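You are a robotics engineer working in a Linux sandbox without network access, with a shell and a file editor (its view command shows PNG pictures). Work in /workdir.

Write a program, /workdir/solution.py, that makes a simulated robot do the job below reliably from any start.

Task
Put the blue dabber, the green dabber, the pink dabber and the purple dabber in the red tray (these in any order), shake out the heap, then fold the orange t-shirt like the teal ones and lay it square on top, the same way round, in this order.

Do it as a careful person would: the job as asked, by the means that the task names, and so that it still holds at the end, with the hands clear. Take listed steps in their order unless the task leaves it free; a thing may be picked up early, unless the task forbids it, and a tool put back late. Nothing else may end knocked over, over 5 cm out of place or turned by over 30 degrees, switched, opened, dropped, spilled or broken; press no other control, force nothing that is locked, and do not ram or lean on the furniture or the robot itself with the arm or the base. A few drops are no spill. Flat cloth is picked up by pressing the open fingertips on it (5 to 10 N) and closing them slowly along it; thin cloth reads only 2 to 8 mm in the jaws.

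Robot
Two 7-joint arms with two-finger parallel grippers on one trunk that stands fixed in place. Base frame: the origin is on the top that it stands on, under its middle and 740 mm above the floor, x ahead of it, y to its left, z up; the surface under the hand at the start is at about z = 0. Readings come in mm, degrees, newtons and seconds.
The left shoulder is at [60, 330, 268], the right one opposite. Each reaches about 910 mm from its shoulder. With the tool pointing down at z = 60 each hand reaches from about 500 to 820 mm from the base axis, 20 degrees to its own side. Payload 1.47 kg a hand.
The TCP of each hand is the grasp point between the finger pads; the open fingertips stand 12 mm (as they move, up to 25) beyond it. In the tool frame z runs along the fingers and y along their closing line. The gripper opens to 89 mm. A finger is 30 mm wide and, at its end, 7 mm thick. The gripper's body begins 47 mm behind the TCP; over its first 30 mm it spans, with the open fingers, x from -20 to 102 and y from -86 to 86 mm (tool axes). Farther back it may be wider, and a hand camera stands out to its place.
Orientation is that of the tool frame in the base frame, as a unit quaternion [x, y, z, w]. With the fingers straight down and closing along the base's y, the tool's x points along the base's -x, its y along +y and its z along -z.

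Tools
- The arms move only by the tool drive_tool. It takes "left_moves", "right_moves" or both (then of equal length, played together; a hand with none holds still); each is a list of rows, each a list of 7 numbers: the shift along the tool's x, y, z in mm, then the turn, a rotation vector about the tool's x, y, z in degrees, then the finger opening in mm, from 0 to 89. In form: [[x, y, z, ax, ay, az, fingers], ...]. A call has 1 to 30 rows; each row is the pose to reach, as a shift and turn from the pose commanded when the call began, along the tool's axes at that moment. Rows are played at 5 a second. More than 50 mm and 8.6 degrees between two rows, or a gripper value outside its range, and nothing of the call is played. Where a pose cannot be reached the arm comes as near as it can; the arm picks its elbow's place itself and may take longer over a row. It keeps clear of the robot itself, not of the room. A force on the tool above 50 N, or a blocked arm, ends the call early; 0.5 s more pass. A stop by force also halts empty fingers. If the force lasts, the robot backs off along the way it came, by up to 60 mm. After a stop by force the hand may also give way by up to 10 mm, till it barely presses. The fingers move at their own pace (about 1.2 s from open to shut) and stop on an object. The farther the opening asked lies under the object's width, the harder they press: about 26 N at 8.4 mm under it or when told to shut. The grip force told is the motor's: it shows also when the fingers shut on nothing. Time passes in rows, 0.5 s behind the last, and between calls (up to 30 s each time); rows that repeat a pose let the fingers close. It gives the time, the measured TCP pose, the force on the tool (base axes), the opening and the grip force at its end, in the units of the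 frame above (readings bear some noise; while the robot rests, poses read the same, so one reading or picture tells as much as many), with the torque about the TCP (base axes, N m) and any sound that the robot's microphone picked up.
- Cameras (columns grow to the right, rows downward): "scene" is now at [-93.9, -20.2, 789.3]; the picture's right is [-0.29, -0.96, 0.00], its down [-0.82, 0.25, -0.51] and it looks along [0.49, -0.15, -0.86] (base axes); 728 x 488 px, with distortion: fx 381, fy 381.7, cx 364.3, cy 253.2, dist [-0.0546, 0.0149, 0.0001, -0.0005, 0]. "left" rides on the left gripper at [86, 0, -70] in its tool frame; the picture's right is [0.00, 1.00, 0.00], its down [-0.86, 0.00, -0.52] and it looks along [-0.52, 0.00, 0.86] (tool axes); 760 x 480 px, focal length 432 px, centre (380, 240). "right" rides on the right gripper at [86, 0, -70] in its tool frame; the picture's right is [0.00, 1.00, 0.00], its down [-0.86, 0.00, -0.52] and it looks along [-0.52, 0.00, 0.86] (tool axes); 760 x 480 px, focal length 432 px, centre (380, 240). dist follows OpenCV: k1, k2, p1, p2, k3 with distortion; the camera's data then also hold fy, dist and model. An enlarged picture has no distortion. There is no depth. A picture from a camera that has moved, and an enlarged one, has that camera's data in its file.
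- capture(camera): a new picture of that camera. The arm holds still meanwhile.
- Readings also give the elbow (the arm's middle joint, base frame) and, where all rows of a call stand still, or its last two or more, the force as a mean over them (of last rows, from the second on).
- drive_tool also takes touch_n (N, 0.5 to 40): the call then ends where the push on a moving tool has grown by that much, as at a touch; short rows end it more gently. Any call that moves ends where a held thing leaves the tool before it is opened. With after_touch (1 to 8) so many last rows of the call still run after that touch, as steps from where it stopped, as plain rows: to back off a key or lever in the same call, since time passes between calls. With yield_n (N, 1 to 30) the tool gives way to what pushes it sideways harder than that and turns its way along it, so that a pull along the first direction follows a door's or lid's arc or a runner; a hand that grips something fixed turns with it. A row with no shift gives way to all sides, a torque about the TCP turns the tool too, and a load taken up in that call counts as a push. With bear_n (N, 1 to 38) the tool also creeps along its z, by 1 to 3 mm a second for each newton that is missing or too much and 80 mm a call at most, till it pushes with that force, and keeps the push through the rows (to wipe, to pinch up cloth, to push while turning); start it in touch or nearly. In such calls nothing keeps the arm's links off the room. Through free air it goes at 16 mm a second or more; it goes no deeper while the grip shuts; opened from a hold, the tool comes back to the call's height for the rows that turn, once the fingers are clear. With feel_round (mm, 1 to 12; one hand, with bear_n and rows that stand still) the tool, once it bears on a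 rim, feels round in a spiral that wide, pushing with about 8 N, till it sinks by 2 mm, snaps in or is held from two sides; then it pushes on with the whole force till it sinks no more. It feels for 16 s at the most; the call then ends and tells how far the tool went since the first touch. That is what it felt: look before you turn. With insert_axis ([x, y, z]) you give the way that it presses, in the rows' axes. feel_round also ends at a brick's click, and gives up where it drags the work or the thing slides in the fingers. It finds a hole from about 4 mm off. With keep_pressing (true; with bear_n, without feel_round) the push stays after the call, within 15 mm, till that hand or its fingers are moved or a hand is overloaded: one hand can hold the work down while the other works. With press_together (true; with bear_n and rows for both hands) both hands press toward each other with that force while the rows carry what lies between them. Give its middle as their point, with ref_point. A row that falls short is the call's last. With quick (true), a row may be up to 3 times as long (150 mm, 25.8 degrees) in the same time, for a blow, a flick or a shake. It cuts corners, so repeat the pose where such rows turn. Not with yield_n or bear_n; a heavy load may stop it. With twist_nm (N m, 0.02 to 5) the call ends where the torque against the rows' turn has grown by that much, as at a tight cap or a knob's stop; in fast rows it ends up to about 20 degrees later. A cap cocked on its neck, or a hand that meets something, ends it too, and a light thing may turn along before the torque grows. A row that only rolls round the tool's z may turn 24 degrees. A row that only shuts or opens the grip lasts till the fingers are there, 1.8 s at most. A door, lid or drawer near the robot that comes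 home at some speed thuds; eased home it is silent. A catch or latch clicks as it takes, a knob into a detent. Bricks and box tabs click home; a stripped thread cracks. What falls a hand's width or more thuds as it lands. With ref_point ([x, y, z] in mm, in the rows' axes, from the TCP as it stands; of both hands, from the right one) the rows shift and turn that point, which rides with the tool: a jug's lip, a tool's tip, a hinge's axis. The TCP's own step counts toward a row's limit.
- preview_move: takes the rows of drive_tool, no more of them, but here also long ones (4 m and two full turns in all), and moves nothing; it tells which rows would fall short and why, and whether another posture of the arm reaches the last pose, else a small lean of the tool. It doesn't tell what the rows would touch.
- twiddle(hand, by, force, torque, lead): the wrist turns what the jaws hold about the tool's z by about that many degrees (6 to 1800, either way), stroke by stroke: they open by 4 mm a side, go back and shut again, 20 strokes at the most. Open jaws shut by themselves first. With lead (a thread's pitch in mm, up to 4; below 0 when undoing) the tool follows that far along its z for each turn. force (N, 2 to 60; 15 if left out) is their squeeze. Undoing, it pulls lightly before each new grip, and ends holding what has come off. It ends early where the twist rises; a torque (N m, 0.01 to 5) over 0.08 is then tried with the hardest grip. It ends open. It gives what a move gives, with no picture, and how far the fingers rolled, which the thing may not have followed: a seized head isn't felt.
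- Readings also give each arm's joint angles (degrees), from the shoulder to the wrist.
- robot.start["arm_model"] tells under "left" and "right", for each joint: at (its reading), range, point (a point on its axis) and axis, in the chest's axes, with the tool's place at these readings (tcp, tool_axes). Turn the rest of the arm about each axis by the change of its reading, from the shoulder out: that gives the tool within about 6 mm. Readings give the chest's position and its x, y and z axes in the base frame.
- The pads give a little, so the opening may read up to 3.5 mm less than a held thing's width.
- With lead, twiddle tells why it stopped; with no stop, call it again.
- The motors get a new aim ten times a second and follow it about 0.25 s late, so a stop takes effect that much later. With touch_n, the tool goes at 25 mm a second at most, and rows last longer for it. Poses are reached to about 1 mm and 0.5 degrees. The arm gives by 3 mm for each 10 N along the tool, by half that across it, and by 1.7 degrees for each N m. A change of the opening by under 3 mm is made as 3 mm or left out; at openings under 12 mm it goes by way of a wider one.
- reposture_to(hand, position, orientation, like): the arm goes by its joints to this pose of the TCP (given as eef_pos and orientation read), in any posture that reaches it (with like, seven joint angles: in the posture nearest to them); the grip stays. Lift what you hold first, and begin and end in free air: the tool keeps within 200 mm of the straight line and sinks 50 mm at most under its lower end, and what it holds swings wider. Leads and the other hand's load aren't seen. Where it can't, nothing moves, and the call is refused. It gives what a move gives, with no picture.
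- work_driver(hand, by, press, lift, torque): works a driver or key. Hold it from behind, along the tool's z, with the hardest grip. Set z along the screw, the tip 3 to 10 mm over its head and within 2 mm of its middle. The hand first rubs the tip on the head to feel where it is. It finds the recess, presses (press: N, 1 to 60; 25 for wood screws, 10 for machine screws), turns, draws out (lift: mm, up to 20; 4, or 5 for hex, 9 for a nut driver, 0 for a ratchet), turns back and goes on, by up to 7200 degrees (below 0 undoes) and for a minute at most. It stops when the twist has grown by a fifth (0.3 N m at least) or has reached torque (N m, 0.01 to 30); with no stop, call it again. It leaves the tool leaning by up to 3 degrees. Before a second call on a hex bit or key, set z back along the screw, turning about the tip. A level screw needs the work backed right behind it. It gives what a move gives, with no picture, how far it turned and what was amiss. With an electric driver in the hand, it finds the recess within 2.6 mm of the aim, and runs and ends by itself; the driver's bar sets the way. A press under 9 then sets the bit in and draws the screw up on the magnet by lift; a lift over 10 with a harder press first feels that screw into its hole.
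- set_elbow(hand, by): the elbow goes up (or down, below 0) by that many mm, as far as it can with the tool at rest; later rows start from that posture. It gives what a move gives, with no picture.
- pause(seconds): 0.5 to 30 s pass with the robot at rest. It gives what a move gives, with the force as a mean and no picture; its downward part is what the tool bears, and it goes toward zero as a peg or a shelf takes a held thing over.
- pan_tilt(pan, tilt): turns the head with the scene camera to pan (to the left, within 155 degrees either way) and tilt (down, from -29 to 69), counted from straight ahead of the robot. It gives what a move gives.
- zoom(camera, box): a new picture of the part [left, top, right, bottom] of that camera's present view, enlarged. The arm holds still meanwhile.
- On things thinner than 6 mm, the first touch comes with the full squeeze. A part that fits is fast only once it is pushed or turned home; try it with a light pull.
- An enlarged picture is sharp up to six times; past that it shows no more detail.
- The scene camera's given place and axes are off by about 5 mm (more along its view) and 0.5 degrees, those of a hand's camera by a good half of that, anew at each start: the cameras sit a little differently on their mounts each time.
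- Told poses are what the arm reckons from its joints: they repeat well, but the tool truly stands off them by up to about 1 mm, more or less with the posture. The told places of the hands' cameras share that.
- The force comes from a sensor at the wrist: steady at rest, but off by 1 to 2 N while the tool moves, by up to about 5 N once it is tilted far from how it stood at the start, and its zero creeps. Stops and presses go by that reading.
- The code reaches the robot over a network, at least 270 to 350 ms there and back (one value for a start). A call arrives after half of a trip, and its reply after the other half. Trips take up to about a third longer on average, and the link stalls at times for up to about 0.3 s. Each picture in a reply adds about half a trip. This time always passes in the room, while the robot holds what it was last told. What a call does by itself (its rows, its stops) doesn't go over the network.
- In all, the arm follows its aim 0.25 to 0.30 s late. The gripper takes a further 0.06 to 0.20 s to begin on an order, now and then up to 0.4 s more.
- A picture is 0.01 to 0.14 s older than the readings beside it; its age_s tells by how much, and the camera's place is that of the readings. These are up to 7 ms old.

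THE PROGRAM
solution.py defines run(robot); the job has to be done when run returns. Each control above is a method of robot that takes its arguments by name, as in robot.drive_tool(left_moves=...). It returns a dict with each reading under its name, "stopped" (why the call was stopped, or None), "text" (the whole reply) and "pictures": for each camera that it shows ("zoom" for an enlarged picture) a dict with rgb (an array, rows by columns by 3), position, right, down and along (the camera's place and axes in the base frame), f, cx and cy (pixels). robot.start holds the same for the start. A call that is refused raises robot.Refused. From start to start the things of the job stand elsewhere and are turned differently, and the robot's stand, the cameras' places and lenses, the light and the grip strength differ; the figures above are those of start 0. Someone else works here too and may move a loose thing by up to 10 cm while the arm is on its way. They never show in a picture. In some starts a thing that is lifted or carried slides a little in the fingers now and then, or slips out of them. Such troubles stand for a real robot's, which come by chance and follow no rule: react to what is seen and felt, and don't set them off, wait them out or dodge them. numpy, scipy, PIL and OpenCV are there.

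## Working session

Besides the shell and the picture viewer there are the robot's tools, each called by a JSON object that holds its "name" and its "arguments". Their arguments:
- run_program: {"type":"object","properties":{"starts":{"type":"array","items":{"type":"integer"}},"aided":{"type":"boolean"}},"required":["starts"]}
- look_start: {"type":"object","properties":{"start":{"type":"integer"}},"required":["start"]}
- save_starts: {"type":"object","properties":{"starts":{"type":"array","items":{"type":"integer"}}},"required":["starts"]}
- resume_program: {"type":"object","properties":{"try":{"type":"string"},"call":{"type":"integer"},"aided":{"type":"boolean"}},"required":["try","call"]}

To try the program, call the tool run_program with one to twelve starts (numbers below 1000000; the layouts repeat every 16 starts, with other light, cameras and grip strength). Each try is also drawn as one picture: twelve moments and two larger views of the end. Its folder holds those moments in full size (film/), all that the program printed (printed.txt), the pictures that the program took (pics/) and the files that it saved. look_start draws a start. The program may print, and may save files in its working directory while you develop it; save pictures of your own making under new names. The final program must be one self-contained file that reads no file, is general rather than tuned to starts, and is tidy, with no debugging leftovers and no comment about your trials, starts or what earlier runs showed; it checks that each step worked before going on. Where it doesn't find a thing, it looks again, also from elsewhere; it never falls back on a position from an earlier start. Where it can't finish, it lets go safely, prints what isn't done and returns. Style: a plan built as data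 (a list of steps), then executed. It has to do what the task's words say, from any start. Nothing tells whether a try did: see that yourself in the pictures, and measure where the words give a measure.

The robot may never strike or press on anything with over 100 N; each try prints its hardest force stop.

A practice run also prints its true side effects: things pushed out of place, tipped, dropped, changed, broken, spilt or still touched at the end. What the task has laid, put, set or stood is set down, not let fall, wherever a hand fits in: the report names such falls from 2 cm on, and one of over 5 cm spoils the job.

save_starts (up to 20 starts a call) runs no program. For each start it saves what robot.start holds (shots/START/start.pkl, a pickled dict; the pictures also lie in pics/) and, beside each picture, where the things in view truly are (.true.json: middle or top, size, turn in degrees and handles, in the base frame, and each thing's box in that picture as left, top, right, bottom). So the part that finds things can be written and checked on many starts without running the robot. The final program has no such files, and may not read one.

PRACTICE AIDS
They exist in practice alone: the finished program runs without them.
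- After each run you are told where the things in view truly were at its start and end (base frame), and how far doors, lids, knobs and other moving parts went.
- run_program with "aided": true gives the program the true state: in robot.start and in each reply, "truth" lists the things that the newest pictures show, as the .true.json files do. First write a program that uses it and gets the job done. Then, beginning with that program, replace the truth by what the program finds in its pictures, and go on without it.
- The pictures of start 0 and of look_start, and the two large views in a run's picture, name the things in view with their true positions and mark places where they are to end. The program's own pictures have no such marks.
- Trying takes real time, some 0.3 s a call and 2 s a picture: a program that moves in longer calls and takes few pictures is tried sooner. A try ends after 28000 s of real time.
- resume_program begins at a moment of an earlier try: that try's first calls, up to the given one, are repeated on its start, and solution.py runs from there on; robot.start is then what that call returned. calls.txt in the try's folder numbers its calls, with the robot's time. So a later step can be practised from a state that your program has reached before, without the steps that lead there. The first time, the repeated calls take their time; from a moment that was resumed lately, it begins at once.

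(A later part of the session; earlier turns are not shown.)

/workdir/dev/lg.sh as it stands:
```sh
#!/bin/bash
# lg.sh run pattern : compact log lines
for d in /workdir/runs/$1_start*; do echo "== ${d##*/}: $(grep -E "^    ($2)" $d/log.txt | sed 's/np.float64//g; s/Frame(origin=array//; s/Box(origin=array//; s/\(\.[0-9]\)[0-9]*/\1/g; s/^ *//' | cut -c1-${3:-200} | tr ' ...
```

{"name": "run_program", "arguments": {"starts": [80,81,82,83,84,85,87,88,91,93,94,95], "aided": true}}

```text
start 80: the program ran to its end; ended at 378 s after 200 calls; force stops 0; side effects: none; picture: runs/029_start80/film.png
truly, at the start (base frame, mm): dabber middle [461.0, -480.0, 31.0], turned -93.0 degrees; red tray top [264.0, -322.0, 4.0], turned 93.0 degrees; dabber middle [465.0, -400.0, 31.0], turned -93.0 degrees; dabber middle [389.0, -476.0, 31.0], turned -93.0 degrees; dabber middle [393.0, -396.0, 31.0], turned -93.0 degrees; orange t-shirt middle [305.0, -37.0, 33.0], its own corners (two of the hem, then the upper outer ends) [[231.0, -35.0, 2.0], [295.0, -30.0, 2.0], [346.0, -134.0, 1.0], [248.0, 41.0, 1.0]], the middle of its top edge [394.0, -54.0, 2.0], 20% lying open; white palette middle [427.0, -438.0, 5.0], turned 87.0 degrees; red tray middle [264.0, -322.0, 15.0], turned 93.0 degrees; grey shirt tray middle [98.0, -604.0, 43.0], turned 88.0 degrees
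truly, at the end (base frame, mm): dabber middle [233.0, -285.0, 31.0], turned -58.0 degrees; red tray top [264.0, -322.0, 4.0], turned 93.0 degrees; dabber middle [237.0, -359.0, 31.0], turned -92.0 degrees; dabber middle [294.0, -282.0, 31.0], turned -58.0 degrees; dabber middle [295.0, -355.0, 31.0], turned -87.0 degrees; orange t-shirt middle [371.0, 314.0, 56.0], its own corners (two of the hem, then the upper outer ends) [[300.0, 253.0, 61.0], [281.0, 297.0, 57.0], [372.0, 291.0, 51.0], [332.0, 335.0, 54.0]], the middle of its top edge [307.0, 285.0, 53.0], 25% lying open; folded teal t-shirt middle [365.0, 316.0, 31.0], turned 118.0 degrees; white palette middle [427.0, -438.0, 5.0], turned 87.0 degrees; folded teal t-shirt middle [359.0, 311.0, 10.0], turned 116.0 degrees; red tray middle [264.0, -322.0, 15.0], turned 93.0 degrees
see that it lies square on the pile: the shirt is not folded neatly
Not done: see that it lies square on the pile; see that the dabbers are still in the tray

start 81: the program ran to its end; ended at 373 s after 200 calls; force stops 0; side effects: none; picture: runs/029_start81/film.png
truly, at the start (base frame, mm): dabber middle [399.0, -312.0, 31.0], turned 99.0 degrees; red tray top [269.0, -328.0, 4.0], turned 93.0 degrees; dabber middle [412.0, -391.0, 31.0], turned 99.0 degrees; dabber middle [470.0, -301.0, 31.0], turned 99.0 degrees; dabber middle [483.0, -380.0, 31.0], turned 99.0 degrees; orange t-shirt middle [295.0, -3.0, 33.0], its own corners (two of the hem, then the upper outer ends) [[369.0, -5.0, 2.0], [305.0, -10.0, 2.0], [254.0, 94.0, 1.0], [352.0, -81.0, 1.0]], the middle of its top edge [206.0, 14.0, 2.0], 20% lying open; white palette middle [441.0, -346.0, 5.0], turned -81.0 degrees; red tray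 middle [269.0, -328.0, 15.0], turned 93.0 degrees; grey shirt tray middle [95.0, -562.0, 43.0], turned 88.0 degrees
truly, at the end (base frame, mm): dabber middle [232.0, -294.0, 31.0], turned 108.0 degrees; red tray top [269.0, -328.0, 4.0], turned 93.0 degrees; dabber middle [245.0, -366.0, 31.0], turned 99.0 degrees; dabber middle [291.0, -292.0, 31.0], turned 105.0 degrees; dabber middle [295.0, -363.0, 31.0], turned 98.0 degrees; orange t-shirt middle [351.0, 337.0, 57.0], its own corners (two of the hem, then the upper outer ends) [[236.0, 307.0, 51.0], [273.0, 375.0, 60.0], [314.0, 349.0, 49.0], [353.0, 369.0, 47.0]], the middle of its top edge [305.0, 342.0, 65.0], 26% lying open; folded teal t-shirt middle [332.0, 339.0, 31.0], turned 80.0 degrees; white palette middle [441.0, -346.0, 5.0], turned -81.0 degrees; folded teal t-shirt middle [322.0, 342.0, 10.0], turned 78.0 degrees; red tray middle [269.0, -328.0, 15.0], turned 93.0 degrees
see that it lies square on the pile: the shirt is not folded neatly
Not done: see that it lies square on the pile; see that the dabbers are still in the tray

start 82: the program ran to its end; ended at 378 s after 200 calls; force stops 0; side effects: none; picture: runs/029_start82/film.png
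truly, at the start (base frame, mm): dabber middle [411.0, -395.0, 31.0], turned 112.0 degrees; red tray top [241.0, -291.0, 4.0], turned 114.0 degrees; dabber middle [441.0, -470.0, 31.0], turned 112.0 degrees; dabber middle [478.0, -369.0, 31.0], turned 112.0 degrees; dabber middle [507.0, -443.0, 31.0], turned 112.0 degrees; orange t-shirt middle [305.0, 13.0, 33.0], its own corners (two of the hem, then the upper outer ends) [[231.0, 15.0, 2.0], [295.0, 20.0, 2.0], [346.0, -84.0, 1.0], [248.0, 91.0, 1.0]], the middle of its top edge [394.0, -4.0, 2.0], 20% lying open; white palette middle [459.0, -419.0, 5.0], turned -68.0 degrees; red tray middle [241.0, -291.0, 15.0], turned 114.0 degrees; grey shirt tray middle [136.0, -561.0, 43.0], turned 89.0 degrees
truly, at the end (base frame, mm): dabber middle [196.0, -266.0, 31.0], turned 147.0 degrees; red tray top [241.0, -291.0, 4.0], turned 114.0 degrees; dabber middle [227.0, -331.0, 31.0], turned 129.0 degrees; dabber middle [252.0, -242.0, 31.0], turned 142.0 degrees; dabber middle [282.0, -309.0, 31.0], turned 132.0 degrees; orange t-shirt middle [391.0, 358.0, 54.0], its own corners (two of the hem, then the upper outer ends) [[298.0, 385.0, 54.0], [318.0, 437.0, 53.0], [354.0, 347.0, 54.0], [394.0, 408.0, 50.0]], the middle of its top edge [292.0, 398.0, 55.0], 26% lying open; folded teal t-shirt middle [381.0, 364.0, 31.0], turned 62.0 degrees; folded teal t-shirt middle [372.0, 360.0, 10.0], turned 60.0 degrees; white palette middle [459.0, -419.0, 5.0], turned -68.0 degrees; red tray middle [241.0, -291.0, 15.0], turned 114.0 degrees; grey shirt tray middle [136.0, -561.0, 43.0], turned 89.0 degrees
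see that it lies square on the pile: the shirt is not folded neatly
Not done: see that it lies square on the pile; see that the dabbers are still in the tray

start 83: the program ran to its end; ended at 369 s after 197 calls; force stops 0; side effects: none; picture: runs/029_start83/film.png
truly, at the start (base frame, mm): dabber middle [572.0, -489.0, 31.0], turned -117.0 degrees; red tray top [303.0, -338.0, 4.0], turned 107.0 degrees; dabber middle [608.0, -418.0, 31.0], turned -117.0 degrees; dabber middle [508.0, -457.0, 31.0], turned -117.0 degrees; dabber middle [544.0, -385.0, 31.0], turned -117.0 degrees; orange t-shirt middle [405.0, -37.0, 33.0], its own corners (two of the hem, then the upper outer ends) [[331.0, -35.0, 2.0], [395.0, -30.0, 2.0], [446.0, -134.0, 1.0], [348.0, 41.0, 1.0]], the middle of its top edge [494.0, -54.0, 2.0], 20% lying open; grey shirt tray middle [220.0, -600.0, 43.0], turned 88.0 degrees; red tray middle [303.0, -338.0, 15.0], turned 107.0 degrees; white palette middle [558.0, -437.0, 5.0], turned 63.0 degrees; folded teal t-shirt middle [475.0, 351.0, 31.0], turned 69.0 degrees
truly, at the end (base frame, mm): dabber middle [261.0, -313.0, 31.0], turned -94.0 degrees; red tray top [303.0, -338.0, 4.0], turned 107.0 degrees; dabber middle [283.0, -380.0, 31.0], turned -120.0 degrees; dabber middle [320.0, -294.0, 31.0], turned -93.0 degrees; dabber middle [340.0, -364.0, 31.0], turned -117.0 degrees; orange t-shirt middle [486.0, 349.0, 56.0], its own corners (two of the hem, then the upper outer ends) [[390.0, 364.0, 53.0], [409.0, 417.0, 50.0], [468.0, 364.0, 56.0], [452.0, 371.0, 50.0]], the middle of its top edge [410.0, 374.0, 70.0], 27% lying open; folded teal t-shirt middle [475.0, 351.0, 31.0], turned 69.0 degrees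; folded teal t-shirt middle [466.0, 348.0, 10.0], turned 66.0 degrees; red tray middle [303.0, -338.0, 15.0], turned 107.0 degrees; white palette middle [558.0, -437.0, 5.0], turned 63.0 degrees; grey shirt tray middle [220.0, -600.0, 43.0], turned 88.0 degrees
see that it lies square on the pile: the shirt is not folded neatly
Not done: see that it lies square on the pile; see that the dabbers are still in the tray

start 84: the program ran to its end; ended at 374 s after 198 calls; force stops 0; side effects: none; picture: runs/029_start84/film.png
truly, at the start (base frame, mm): dabber middle [547.0, -382.0, 31.0], turned -95.0 degrees; red tray top [313.0, -269.0, 4.0], turned 80.0 degrees; dabber middle [554.0, -302.0, 31.0], turned -95.0 degrees; dabber middle [475.0, -375.0, 31.0], turned -95.0 degrees; dabber middle [483.0, -295.0, 31.0], turned -95.0 degrees; orange t-shirt middle [345.0, -3.0, 33.0], its own corners (two of the hem, then the upper outer ends) [[419.0, -5.0, 2.0], [355.0, -10.0, 2.0], [304.0, 94.0, 1.0], [402.0, -81.0, 1.0]], the middle of its top edge [256.0, 14.0, 2.0], 20% lying open; white palette middle [515.0, -339.0, 5.0], turned 85.0 degrees; red tray middle [313.0, -269.0, 15.0], turned 80.0 degrees; grey shirt tray middle [118.0, -557.0, 43.0], turned 87.0 degrees
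truly, at the end (base frame, mm): dabber middle [274.0, -298.0, 31.0], turned -81.0 degrees; red tray top [313.0, -269.0, 4.0], turned 80.0 degrees; dabber middle [289.0, -228.0, 31.0], turned -75.0 degrees; dabber middle [336.0, -306.0, 31.0], turned -87.0 degrees; dabber middle [348.0, -239.0, 31.0], turned -84.0 degrees; orange t-shirt middle [378.0, 346.0, 55.0], its own corners (two of the hem, then the upper outer ends) [[307.0, 374.0, 60.0], [306.0, 427.0, 58.0], [353.0, 332.0, 54.0], [359.0, 402.0, 51.0]], the middle of its top edge [295.0, 395.0, 49.0], 26% lying open; folded teal t-shirt middle [369.0, 358.0, 31.0], turned 62.0 degrees; folded teal t-shirt middle [361.0, 354.0, 10.0], turned 59.0 degrees; white palette middle [515.0, -339.0, 5.0], turned 85.0 degrees; red tray middle [313.0, -269.0, 15.0], turned 80.0 degrees
see that it lies square on the pile: the shirt is not folded neatly
Not done: see that it lies square on the pile; see that the dabbers are still in the tray

start 85: the program ran to its end; ended at 350 s after 200 calls; force stops 0; side effects: none; picture: runs/029_start85/film.png
truly, at the start (base frame, mm): dabber middle [403.0, -346.0, 31.0], turned 157.0 degrees; red tray top [249.0, -317.0, 4.0], turned 88.0 degrees; dabber middle [477.0, -377.0, 31.0], turned 157.0 degrees; dabber middle [431.0, -279.0, 31.0], turned 157.0 degrees; dabber middle [505.0, -311.0, 31.0], turned 157.0 degrees; orange t-shirt middle [295.0, -53.0, 33.0], its own corners (two of the hem, then the upper outer ends) [[369.0, -55.0, 2.0], [305.0, -60.0, 2.0], [254.0, 44.0, 1.0], [352.0, -131.0, 1.0]], the middle of its top edge [206.0, -36.0, 2.0], 20% lying open; red tray middle [249.0, -317.0, 15.0], turned 88.0 degrees; white palette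 middle [454.0, -328.0, 5.0], turned -23.0 degrees; folded teal t-shirt middle [349.0, 259.0, 31.0], turned 102.0 degrees; folded teal t-shirt middle [338.0, 247.0, 10.0], turned 100.0 degrees; grey shirt tray middle [64.0, -611.0, 43.0], turned 87.0 degrees
truly, at the end (base frame, mm): dabber middle [213.0, -352.0, 31.0], turned 152.0 degrees; red tray top [249.0, -317.0, 4.0], turned 88.0 degrees; dabber middle [216.0, -281.0, 31.0], turned -179.0 degrees; dabber middle [274.0, -355.0, 31.0], turned 143.0 degrees; dabber middle [278.0, -284.0, 31.0], turned 168.0 degrees; orange t-shirt middle [357.0, 267.0, 55.0], its own corners (two of the hem, then the upper outer ends) [[272.0, 216.0, 56.0], [256.0, 280.0, 51.0], [330.0, 264.0, 57.0], [323.0, 267.0, 49.0]], the middle of its top edge [322.0, 247.0, 72.0], 26% lying open; white palette middle [454.0, -328.0, 5.0], turned -23.0 degrees; folded teal t-shirt middle [349.0, 259.0, 31.0], turned 102.0 degrees; folded teal t-shirt middle [338.0, 247.0, 10.0], turned 100.0 degrees; red tray middle [249.0, -317.0, 15.0], turned 88.0 degrees
see that it lies square on the pile: the shirt is not folded neatly
Not done: see that it lies square on the pile; see that the dabbers are still in the tray

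start 87: the program ran to its end; ended at 365 s after 195 calls; force stops 0; side effects: none; picture: runs/029_start87/film.png
truly, at the start (base frame, mm): dabber middle [543.0, -319.0, 31.0], turned -74.0 degrees; red tray top [259.0, -260.0, 4.0], turned 62.0 degrees; dabber middle [521.0, -242.0, 31.0], turned -74.0 degrees; dabber middle [474.0, -339.0, 31.0], turned -74.0 degrees; dabber middle [452.0, -262.0, 31.0], turned -74.0 degrees; orange t-shirt middle [355.0, 13.0, 33.0], its own corners (two of the hem, then the upper outer ends) [[281.0, 15.0, 2.0], [345.0, 20.0, 2.0], [396.0, -84.0, 1.0], [298.0, 91.0, 1.0]], the middle of its top edge [444.0, -4.0, 2.0], 20% lying open; white palette middle [497.0, -290.0, 5.0], turned 106.0 degrees; red tray middle [259.0, -260.0, 15.0], turned 62.0 degrees; grey shirt tray middle [127.0, -553.0, 43.0], turned 89.0 degrees
truly, at the end (base frame, mm): dabber middle [212.0, -273.0, 31.0], turned -55.0 degrees; red tray top [259.0, -260.0, 4.0], turned 62.0 degrees; dabber middle [267.0, -302.0, 31.0], turned -77.0 degrees; dabber middle [246.0, -210.0, 31.0], turned -40.0 degrees; dabber middle [300.0, -239.0, 31.0], turned -63.0 degrees; orange t-shirt middle [395.0, 303.0, 56.0], its own corners (two of the hem, then the upper outer ends) [[309.0, 280.0, 53.0], [287.0, 347.0, 59.0], [366.0, 285.0, 46.0], [408.0, 208.0, 54.0]], the middle of its top edge [290.0, 300.0, 46.0], 27% lying open; folded teal t-shirt middle [381.0, 295.0, 31.0], turned 89.0 degrees; folded teal t-shirt middle [371.0, 294.0, 10.0], turned 86.0 degrees; white palette middle [497.0, -290.0, 5.0], turned 106.0 degrees; red tray middle [259.0, -260.0, 15.0], turned 62.0 degrees; grey shirt tray middle [127.0, -553.0,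 43.0], turned 89.0 degrees
see that it lies square on the pile: the shirt does not lie square on the pile
Not done: see that it lies square on the pile; see that the dabbers are still in the tray

start 88: the program ran to its end; ended at 365 s after 198 calls; force stops 0; side effects: none; picture: runs/029_start88/film.png
truly, at the start (base frame, mm): dabber middle [543.0, -341.0, 31.0], turned -80.0 degrees; red tray top [240.0, -292.0, 4.0], turned 118.0 degrees; dabber middle [529.0, -263.0, 31.0], turned -80.0 degrees; dabber middle [472.0, -354.0, 31.0], turned -80.0 degrees; dabber middle [458.0, -275.0, 31.0], turned -80.0 degrees; orange t-shirt middle [345.0, -3.0, 33.0], its own corners (two of the hem, then the upper outer ends) [[419.0, -5.0, 2.0], [355.0, -10.0, 2.0], [304.0, 94.0, 1.0], [402.0, -81.0, 1.0]], the middle of its top edge [256.0, 14.0, 2.0], 20% lying open; red tray middle [240.0, -292.0, 15.0], turned 118.0 degrees; white palette middle [500.0, -308.0, 5.0], turned 100.0 degrees; grey shirt tray middle [160.0, -560.0, 43.0], turned 92.0 degrees
truly, at the end (base frame, mm): dabber middle [198.0, -271.0, 31.0], turned -55.0 degrees; red tray top [241.0, -292.0, 4.0], turned 118.0 degrees; dabber middle [231.0, -336.0, 31.0], turned -90.0 degrees; dabber middle [251.0, -244.0, 31.0], turned -52.0 degrees; dabber middle [284.0, -308.0, 31.0], turned -82.0 degrees; orange t-shirt middle [437.0, 322.0, 59.0], its own corners (two of the hem, then the upper outer ends) [[363.0, 333.0, 57.0], [365.0, 374.0, 50.0], [410.0, 307.0, 53.0], [423.0, 370.0, 51.0]], the middle of its top edge [337.0, 349.0, 46.0], 25% lying open; folded teal t-shirt middle [436.0, 324.0, 31.0], turned 74.0 degrees; folded teal t-shirt middle [426.0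, 323.0, 10.0], turned 72.0 degrees; white palette middle [500.0, -308.0, 5.0], turned 100.0 degrees; red tray middle [241.0, -292.0, 15.0], turned 118.0 degrees; grey shirt tray middle [160.0, -560.0, 43.0], turned 92.0 degrees
see that it lies square on the pile: the shirt is not folded neatly
Not done: see that it lies square on the pile; see that the dabbers are still in the tray

start 91: the program ran to its end; ended at 379 s after 203 calls; force stops 1, the hardest at 50 N; side effects: none; picture: runs/029_start91/film.png
truly, at the start (base frame, mm): dabber middle [501.0, -314.0, 31.0], turned 85.0 degrees; red tray top [321.0, -301.0, 4.0], turned 94.0 degrees; dabber middle [494.0, -394.0, 31.0], turned 85.0 degrees; dabber middle [572.0, -320.0, 31.0], turned 85.0 degrees; dabber middle [565.0, -400.0, 31.0], turned 85.0 degrees; orange t-shirt middle [395.0, -3.0, 33.0], its own corners (two of the hem, then the upper outer ends) [[469.0, -5.0, 2.0], [405.0, -10.0, 2.0], [354.0, 94.0, 1.0], [452.0, -81.0, 1.0]], the middle of its top edge [306.0, 14.0, 2.0], 20% lying open; grey shirt tray middle [222.0, -553.0, 43.0], turned 90.0 degrees; red tray middle [321.0, -301.0, 15.0], turned 94.0 degrees; white palette middle [533.0, -357.0, 5.0], turned -95.0 degrees
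truly, at the end (base frame, mm): dabber middle [288.0, -335.0, 31.0], turned 81.0 degrees; red tray top [321.0, -301.0, 4.0], turned 94.0 degrees; dabber middle [285.0, -264.0, 31.0], turned 109.0 degrees; dabber middle [349.0, -331.0, 31.0], turned 83.0 degrees; dabber middle [343.0, -259.0, 31.0], turned 106.0 degrees; orange t-shirt middle [502.0, 373.0, 54.0], its own corners (two of the hem, then the upper outer ends) [[399.0, 341.0, 53.0], [405.0, 412.0, 66.0], [487.0, 340.0, 62.0], [482.0, 404.0, 52.0]], the middle of its top edge [409.0, 374.0, 59.0], 25% lying open; folded teal t-shirt middle [490.0, 364.0, 31.0], turned 84.0 degrees; folded teal t-shirt middle [480.0, 367.0, 10.0], turned 81.0 degrees; white palette middle [533.0, -357.0, 5.0], turned -95.0 degrees; red tray middle [321.0, -301.0, 15.0], turned 94.0 degrees; grey shirt tray middle [222.0, -553.0, 43.0], turned 90.0 degrees
see that it lies square on the pile: stopped in row 5 (right hand): the force on the tool passed its limit at 50 N (the readings are from after the stop); the commanded pose is now the measured one
see that it lies square on the pile: the shirt does not lie square on the pile
Not done: see that it lies square on the pile; see that the dabbers are still in the tray

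start 93: the program ran to its end; ended at 368 s after 197 calls; force stops 0; side effects: none; picture: runs/029_start93/film.png
truly, at the start (base frame, mm): dabber middle [470.0, -263.0, 31.0], turned 94.0 degrees; red tray top [253.0, -316.0, 4.0], turned 107.0 degrees; dabber middle [475.0, -343.0, 31.0], turned 94.0 degrees; dabber middle [542.0, -259.0, 31.0], turned 94.0 degrees; dabber middle [547.0, -338.0, 31.0], turned 94.0 degrees; orange t-shirt middle [355.0, 13.0, 33.0], its own corners (two of the hem, then the upper outer ends) [[281.0, 15.0, 2.0], [345.0, 20.0, 2.0], [396.0, -84.0, 1.0], [298.0, 91.0, 1.0]], the middle of its top edge [444.0, -4.0, 2.0], 20% lying open; white palette middle [508.0, -301.0, 5.0], turned -86.0 degrees; red tray middle [253.0, -316.0, 15.0], turned 107.0 degrees; grey shirt tray middle [158.0, -559.0, 43.0], turned 89.0 degrees
truly, at the end (base frame, mm): dabber middle [213.0, -289.0, 31.0], turned 100.0 degrees; red tray top [253.0, -316.0, 4.0], turned 107.0 degrees; dabber middle [235.0, -360.0, 31.0], turned 85.0 degrees; dabber middle [269.0, -272.0, 31.0], turned 101.0 degrees; dabber middle [294.0, -342.0, 31.0], turned 92.0 degrees; orange t-shirt middle [471.0, 312.0, 56.0], its own corners (two of the hem, then the upper outer ends) [[388.0, 285.0, 47.0], [383.0, 352.0, 53.0], [422.0, 331.0, 49.0], [434.0, 310.0, 60.0]], the middle of its top edge [381.0, 300.0, 48.0], 25% lying open; folded teal t-shirt middle [466.0, 313.0, 31.0], turned 91.0 degrees; folded teal t-shirt middle [456.0, 308.0, 10.0], turned 89.0 degrees; white palette middle [508.0, -301.0, 5.0], turned -86.0 degrees; red tray middle [253.0, -316.0, 15.0], turned 107.0 degrees; grey shirt tray middle [158.0, -559.0, 43.0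], turned 89.0 degrees
Done.

start 94: the program ran to its end; ended at 358 s after 198 calls; force stops 0; side effects: none; picture: runs/029_start94/film.png
truly, at the start (base frame, mm): dabber middle [542.0, -356.0, 31.0], turned 69.0 degrees; red tray top [299.0, -248.0, 4.0], turned 88.0 degrees; dabber middle [513.0, -431.0, 31.0], turned 69.0 degrees; dabber middle [609.0, -382.0, 31.0], turned 69.0 degrees; dabber middle [581.0, -457.0, 31.0], turned 69.0 degrees; orange t-shirt middle [395.0, -3.0, 33.0], its own corners (two of the hem, then the upper outer ends) [[469.0, -5.0, 2.0], [405.0, -10.0, 2.0], [354.0, 94.0, 1.0], [452.0, -81.0, 1.0]], the middle of its top edge [306.0, 14.0, 2.0], 20% lying open; white palette middle [561.0, -406.0, 5.0], turned -111.0 degrees; grey shirt tray middle [189.0, -550.0, 43.0], turned 90.0 degrees; red tray middle [299.0, -248.0, 15.0], turned 88.0 degrees
truly, at the end (base frame, mm): dabber middle [267.0, -282.0, 31.0], turned 86.0 degrees; red tray top [299.0, -248.0, 4.0], turned 88.0 degrees; dabber middle [270.0, -208.0, 31.0], turned 112.0 degrees; dabber middle [327.0, -285.0, 31.0], turned 85.0 degrees; dabber middle [329.0, -212.0, 31.0], turned 107.0 degrees; orange t-shirt middle [449.0, 325.0, 55.0], its own corners (two of the hem, then the upper outer ends) [[355.0, 267.0, 53.0], [359.0, 345.0, 52.0], [415.0, 296.0, 58.0], [456.0, 331.0, 54.0]], the middle of its top edge [341.0, 311.0, 60.0], 26% lying open; folded teal t-shirt middle [442.0, 321.0, 31.0], turned 91.0 degrees; folded teal t-shirt middle [432.0, 318.0, 10.0], turned 88.0 degrees; white palette middle [561.0, -406.0, 5.0], turned -111.0 degrees; red tray middle [299.0, -248.0, 15.0], turned 88.0 degrees; grey shirt tray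 middle [189.0, -550.0, 43.0], turned 90.0 degrees
see that it lies square on the pile: the shirt is not folded neatly
Not done: see that it lies square on the pile; see that the dabbers are still in the tray

start 95: the program ran to its end; ended at 371 s after 195 calls; force stops 0; side effects: none; picture: runs/029_start95/film.png
truly, at the start (base frame, mm): dabber middle [592.0, -397.0, 31.0], turned -91.0 degrees; red tray top [329.0, -325.0, 4.0], turned 81.0 degrees; dabber middle [594.0, -317.0, 31.0], turned -91.0 degrees; dabber middle [520.0, -396.0, 31.0], turned -91.0 degrees; dabber middle [522.0, -316.0, 31.0], turned -91.0 degrees; orange t-shirt middle [405.0, -37.0, 33.0], its own corners (two of the hem, then the upper outer ends) [[331.0, -35.0, 2.0], [395.0, -30.0, 2.0], [446.0, -134.0, 1.0], [348.0, 41.0, 1.0]], the middle of its top edge [494.0, -54.0, 2.0], 20% lying open; white palette middle [557.0, -356.0, 5.0], turned 89.0 degrees; red tray middle [329.0, -325.0, 15.0], turned 81.0 degrees; grey shirt tray middle [202.0, -613.0, 43.0], turned 88.0 degrees
truly, at the end (base frame, mm): dabber middle [293.0, -352.0, 31.0], turned -90.0 degrees; red tray top [329.0, -325.0, 4.0], turned 81.0 degrees; dabber middle [304.0, -280.0, 31.0], turned -81.0 degrees; dabber middle [351.0, -361.0, 31.0], turned -90.0 degrees; dabber middle [363.0, -290.0, 31.0], turned -86.0 degrees; orange t-shirt middle [450.0, 256.0, 59.0], its own corners (two of the hem, then the upper outer ends) [[357.0, 228.0, 47.0], [371.0, 316.0, 54.0], [450.0, 264.0, 64.0], [409.0, 258.0, 59.0]], the middle of its top edge [369.0, 279.0, 64.0], 26% lying open; folded teal t-shirt middle [439.0, 258.0, 31.0], turned 75.0 degrees; red tray middle [329.0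, -325.0, 15.0], turned 81.0 degrees; folded teal t-shirt middle [430.0, 258.0, 10.0], turned 72.0 degrees; white palette middle [557.0, -356.0, 5.0], turned 89.0 degrees; grey shirt tray middle [202.0, -613.0, 43.0], turned 88.0 degrees
see that it lies square on the pile: the shirt is not folded neatly
Not done: see that it lies square on the pile; see that the dabbers are still in the tray
```

```bash
cd /workdir; cat > dev/res.py <<'EOF'
import cv2,glob,numpy as np,sys,os
ims=[]
for d in sorted(glob.glob(f'runs/{sys.argv[1]}_start*')):
    p=sorted(glob.glob(d+'/d*_packet.png')); q=sorted(glob.glob(d+'/d*_pile.png')) or sorted(glob.glob(d+'/d*.png'))
    a=np.zeros((300,300,3),np.uint8)
    if p:
        im=cv2.imread(p[0]); ys,xs=np.nonzero((im[...,0]==255)&(im[...,1]==0)&(im[...,2]==0)); im=cv2.copyMakeBorder(im,150,150,150,150,0)
        y,x=int(ys.mean()),int(xs.mean()); a=im[y:y+300,x:x+300].copy()
    b=cv2.imread(q[-1]); b=b[40:340,40:340] if 'pile' in q[-1] else cv2.resize(b,(300,300),interpolation=cv2.INTER_AREA)
    cv2.putText(a,d.split('start')[1],(3,18),0,.6,(0,0,0),2); ims+=[a,b]
while len(ims)%6: ims.append(0*ims[0])
cv2.imwrite('pics/a.png',np.vstack([np.hstack(ims[i:i+6]) for i in range(0,len(ims),6)]))
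EOF
python3 dev/res.py 029; dev/lg.sh 029 "packet|SETB|T " 150 | sed 's/\. / /g; s/\.\]/]/g'
```

```text
== 029_start80: packet [405.8 -13 ] -3.7 [236.5 186.8] filled 94;packet [368.5 310.6] 30.7 [196.9 187.1] filled 95;SETBACK the shirt is not folded neatly;T [[ 93 -94] [ 96 90] [-86 82] [-98 -89]] neck [-64 5] 53.0 own [[-86 -20] [-81 28] [ -5 -22] [-18 36]] 90.0;
== 029_start81: packet [419 -9.5] -0.0 [238 197] filled 89;packet [347.4 342.7] -9.9 [204.3 204.5] filled 91;SETBACK the shirt is not folded neatly;T [[105 91] [-82 75] [-87 -95] [109 -96]] neck [-29 -2] 65.0 own [[-92 -47] [-66 26] [-21 6] [ 14 32]] 106.0;
== 029_start82: packet [408.3 -17.1] -5.3 [234.8 186.7] filled 94;packet [399.8 353.4] -26.0 [246.2 186.7] filled 71;SETBACK the shirt is not folded neatly;T [[104 92] [-86 86] [-98 -89] [106 -91]] neck [-97 -9] 55.0 own [[-86 -18] [-91 37] [-19 -27] [-10 45]] 81.0;
== 029_start83: packet [462.3 -13.1] -2.8 [234.4 191.5] filled 94;packet [483.7 354.9] -19.4 [201.4 192.9] filled 87;SETBACK the shirt is not folded neatly;T [[101 92] [-83 92] [-94 -87] [105 -91]] neck [-70 1] 70.0 own [[-85 -15] [-85 41] [-12 11] [-29 12]] 82.0;
== 029_start84: packet [452.4 -4.3] -7.1 [231.6 189.9] filled 93;packet [375.2 348.6] -25.7 [196.8 193.2] filled 97;SETBACK the shirt is not folded neatly;T [[103 85] [-90 81] [-80 -82] [103 -96]] neck [-85 0] 49.0 own [[-65 -13] [-90 34] [ -5 -29] [-31 36]] 88.0;
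== 029_start85: packet [407.1 -56.6] -11.8 [247.9 200.6] filled 90;packet [356.4 270.8] 15.9 [200.1 203.1] filled 95;SETBACK the shirt is not folded neatly;T [[110 -86] [ 97 111] [-92 84] [-86 -82]] neck [-29 -3] 72.0 own [[-84 -21] [-85 45] [-17 12] [-23 17]] 107.0;
== 029_start87: packet [436.7 -43.1] -11.3 [234.4 198.9] filled 90;packet [389.7 302 ] 4.0 [205 199.6] filled 92;SETBACK the shirt does not lie square on the pile;T [[111 -73] [ 87 115] [-95 93] [-82 -87]] neck [-93 3] 46.0 own [[-74 -17] [-96 50] [-17 -12] [ 26 -88]] 84.0;
== 029_start88: packet [423.6 -54.4] -11.2 [251.3 184.8] filled 91;packet [410.9 288.5] -45.2 [234.1 133.8] filled 55;SETBACK the shirt is not folded neatly;T [[ 75 89] [ -95 83] [-103 -72] [ 96 -82]] neck [-103 0] 46.0 own [[-73 -9] [-82 31] [-21 -22] [-25 42]] 89.0;
== 029_start91: packet [467.6 -0.9] 1.3 [227.6 189.7] filled 94;SETBACK stopped in row 5 (right hand): the force on the tool passed its limit at 50 N (the readings are from after the stop); the commanded pose is no;packet [502 372.6] 2.8 [206.6 192.2] filled 94;SETBACK the shirt does not lie square on the pile;T [[106 -72] [ 93 113] [-98 82] [-81 -84]] neck [-82 2] 59.0 own [[-89 -32] [-90 39] [ -1 -25] [-12 38]] 89.0;
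== 029_start93: packet [427.6 -33.5] -9.7 [239.4 187.4] filled 92;packet [464.3 308.1] 0.9 [211.8 187.5] filled 93;T [[ 96 -93] [105 88] [-83 90] [-85 -86]] neck [-83 -7] 48.0 own [[-77 -22] [-79 45] [-41 22] [-30 1]] 91.0;
== 029_start94: packet [499.6 -42.7] -10.9 [243.3 187.9] filled 91;packet [440.5 321.7] 5.0 [220.6 192.1] filled 55;SETBACK the shirt is not folded neatly;T [[106 -85] [ 87 100] [-96 86] [-90 -84]] neck [-100 -4] 60.0 own [[-88 -49] [-81 29] [-27 -22] [ 15 12]] 81.0;
== 029_start95: packet [509.8 -81.3] -12.6 [234.9 194 ] filled 93;packet [447.5 257.6] -14.9 [197.2 202.4] filled 94;SETBACK the shirt is not folded neatly;T [[105 87] [-92 84] [-87 -76] [ 91 -93]] neck [-74 5] 64.0 own [[-74 -48] [-81 41] [ 8 9] [-30 -6]] 87.0;
```

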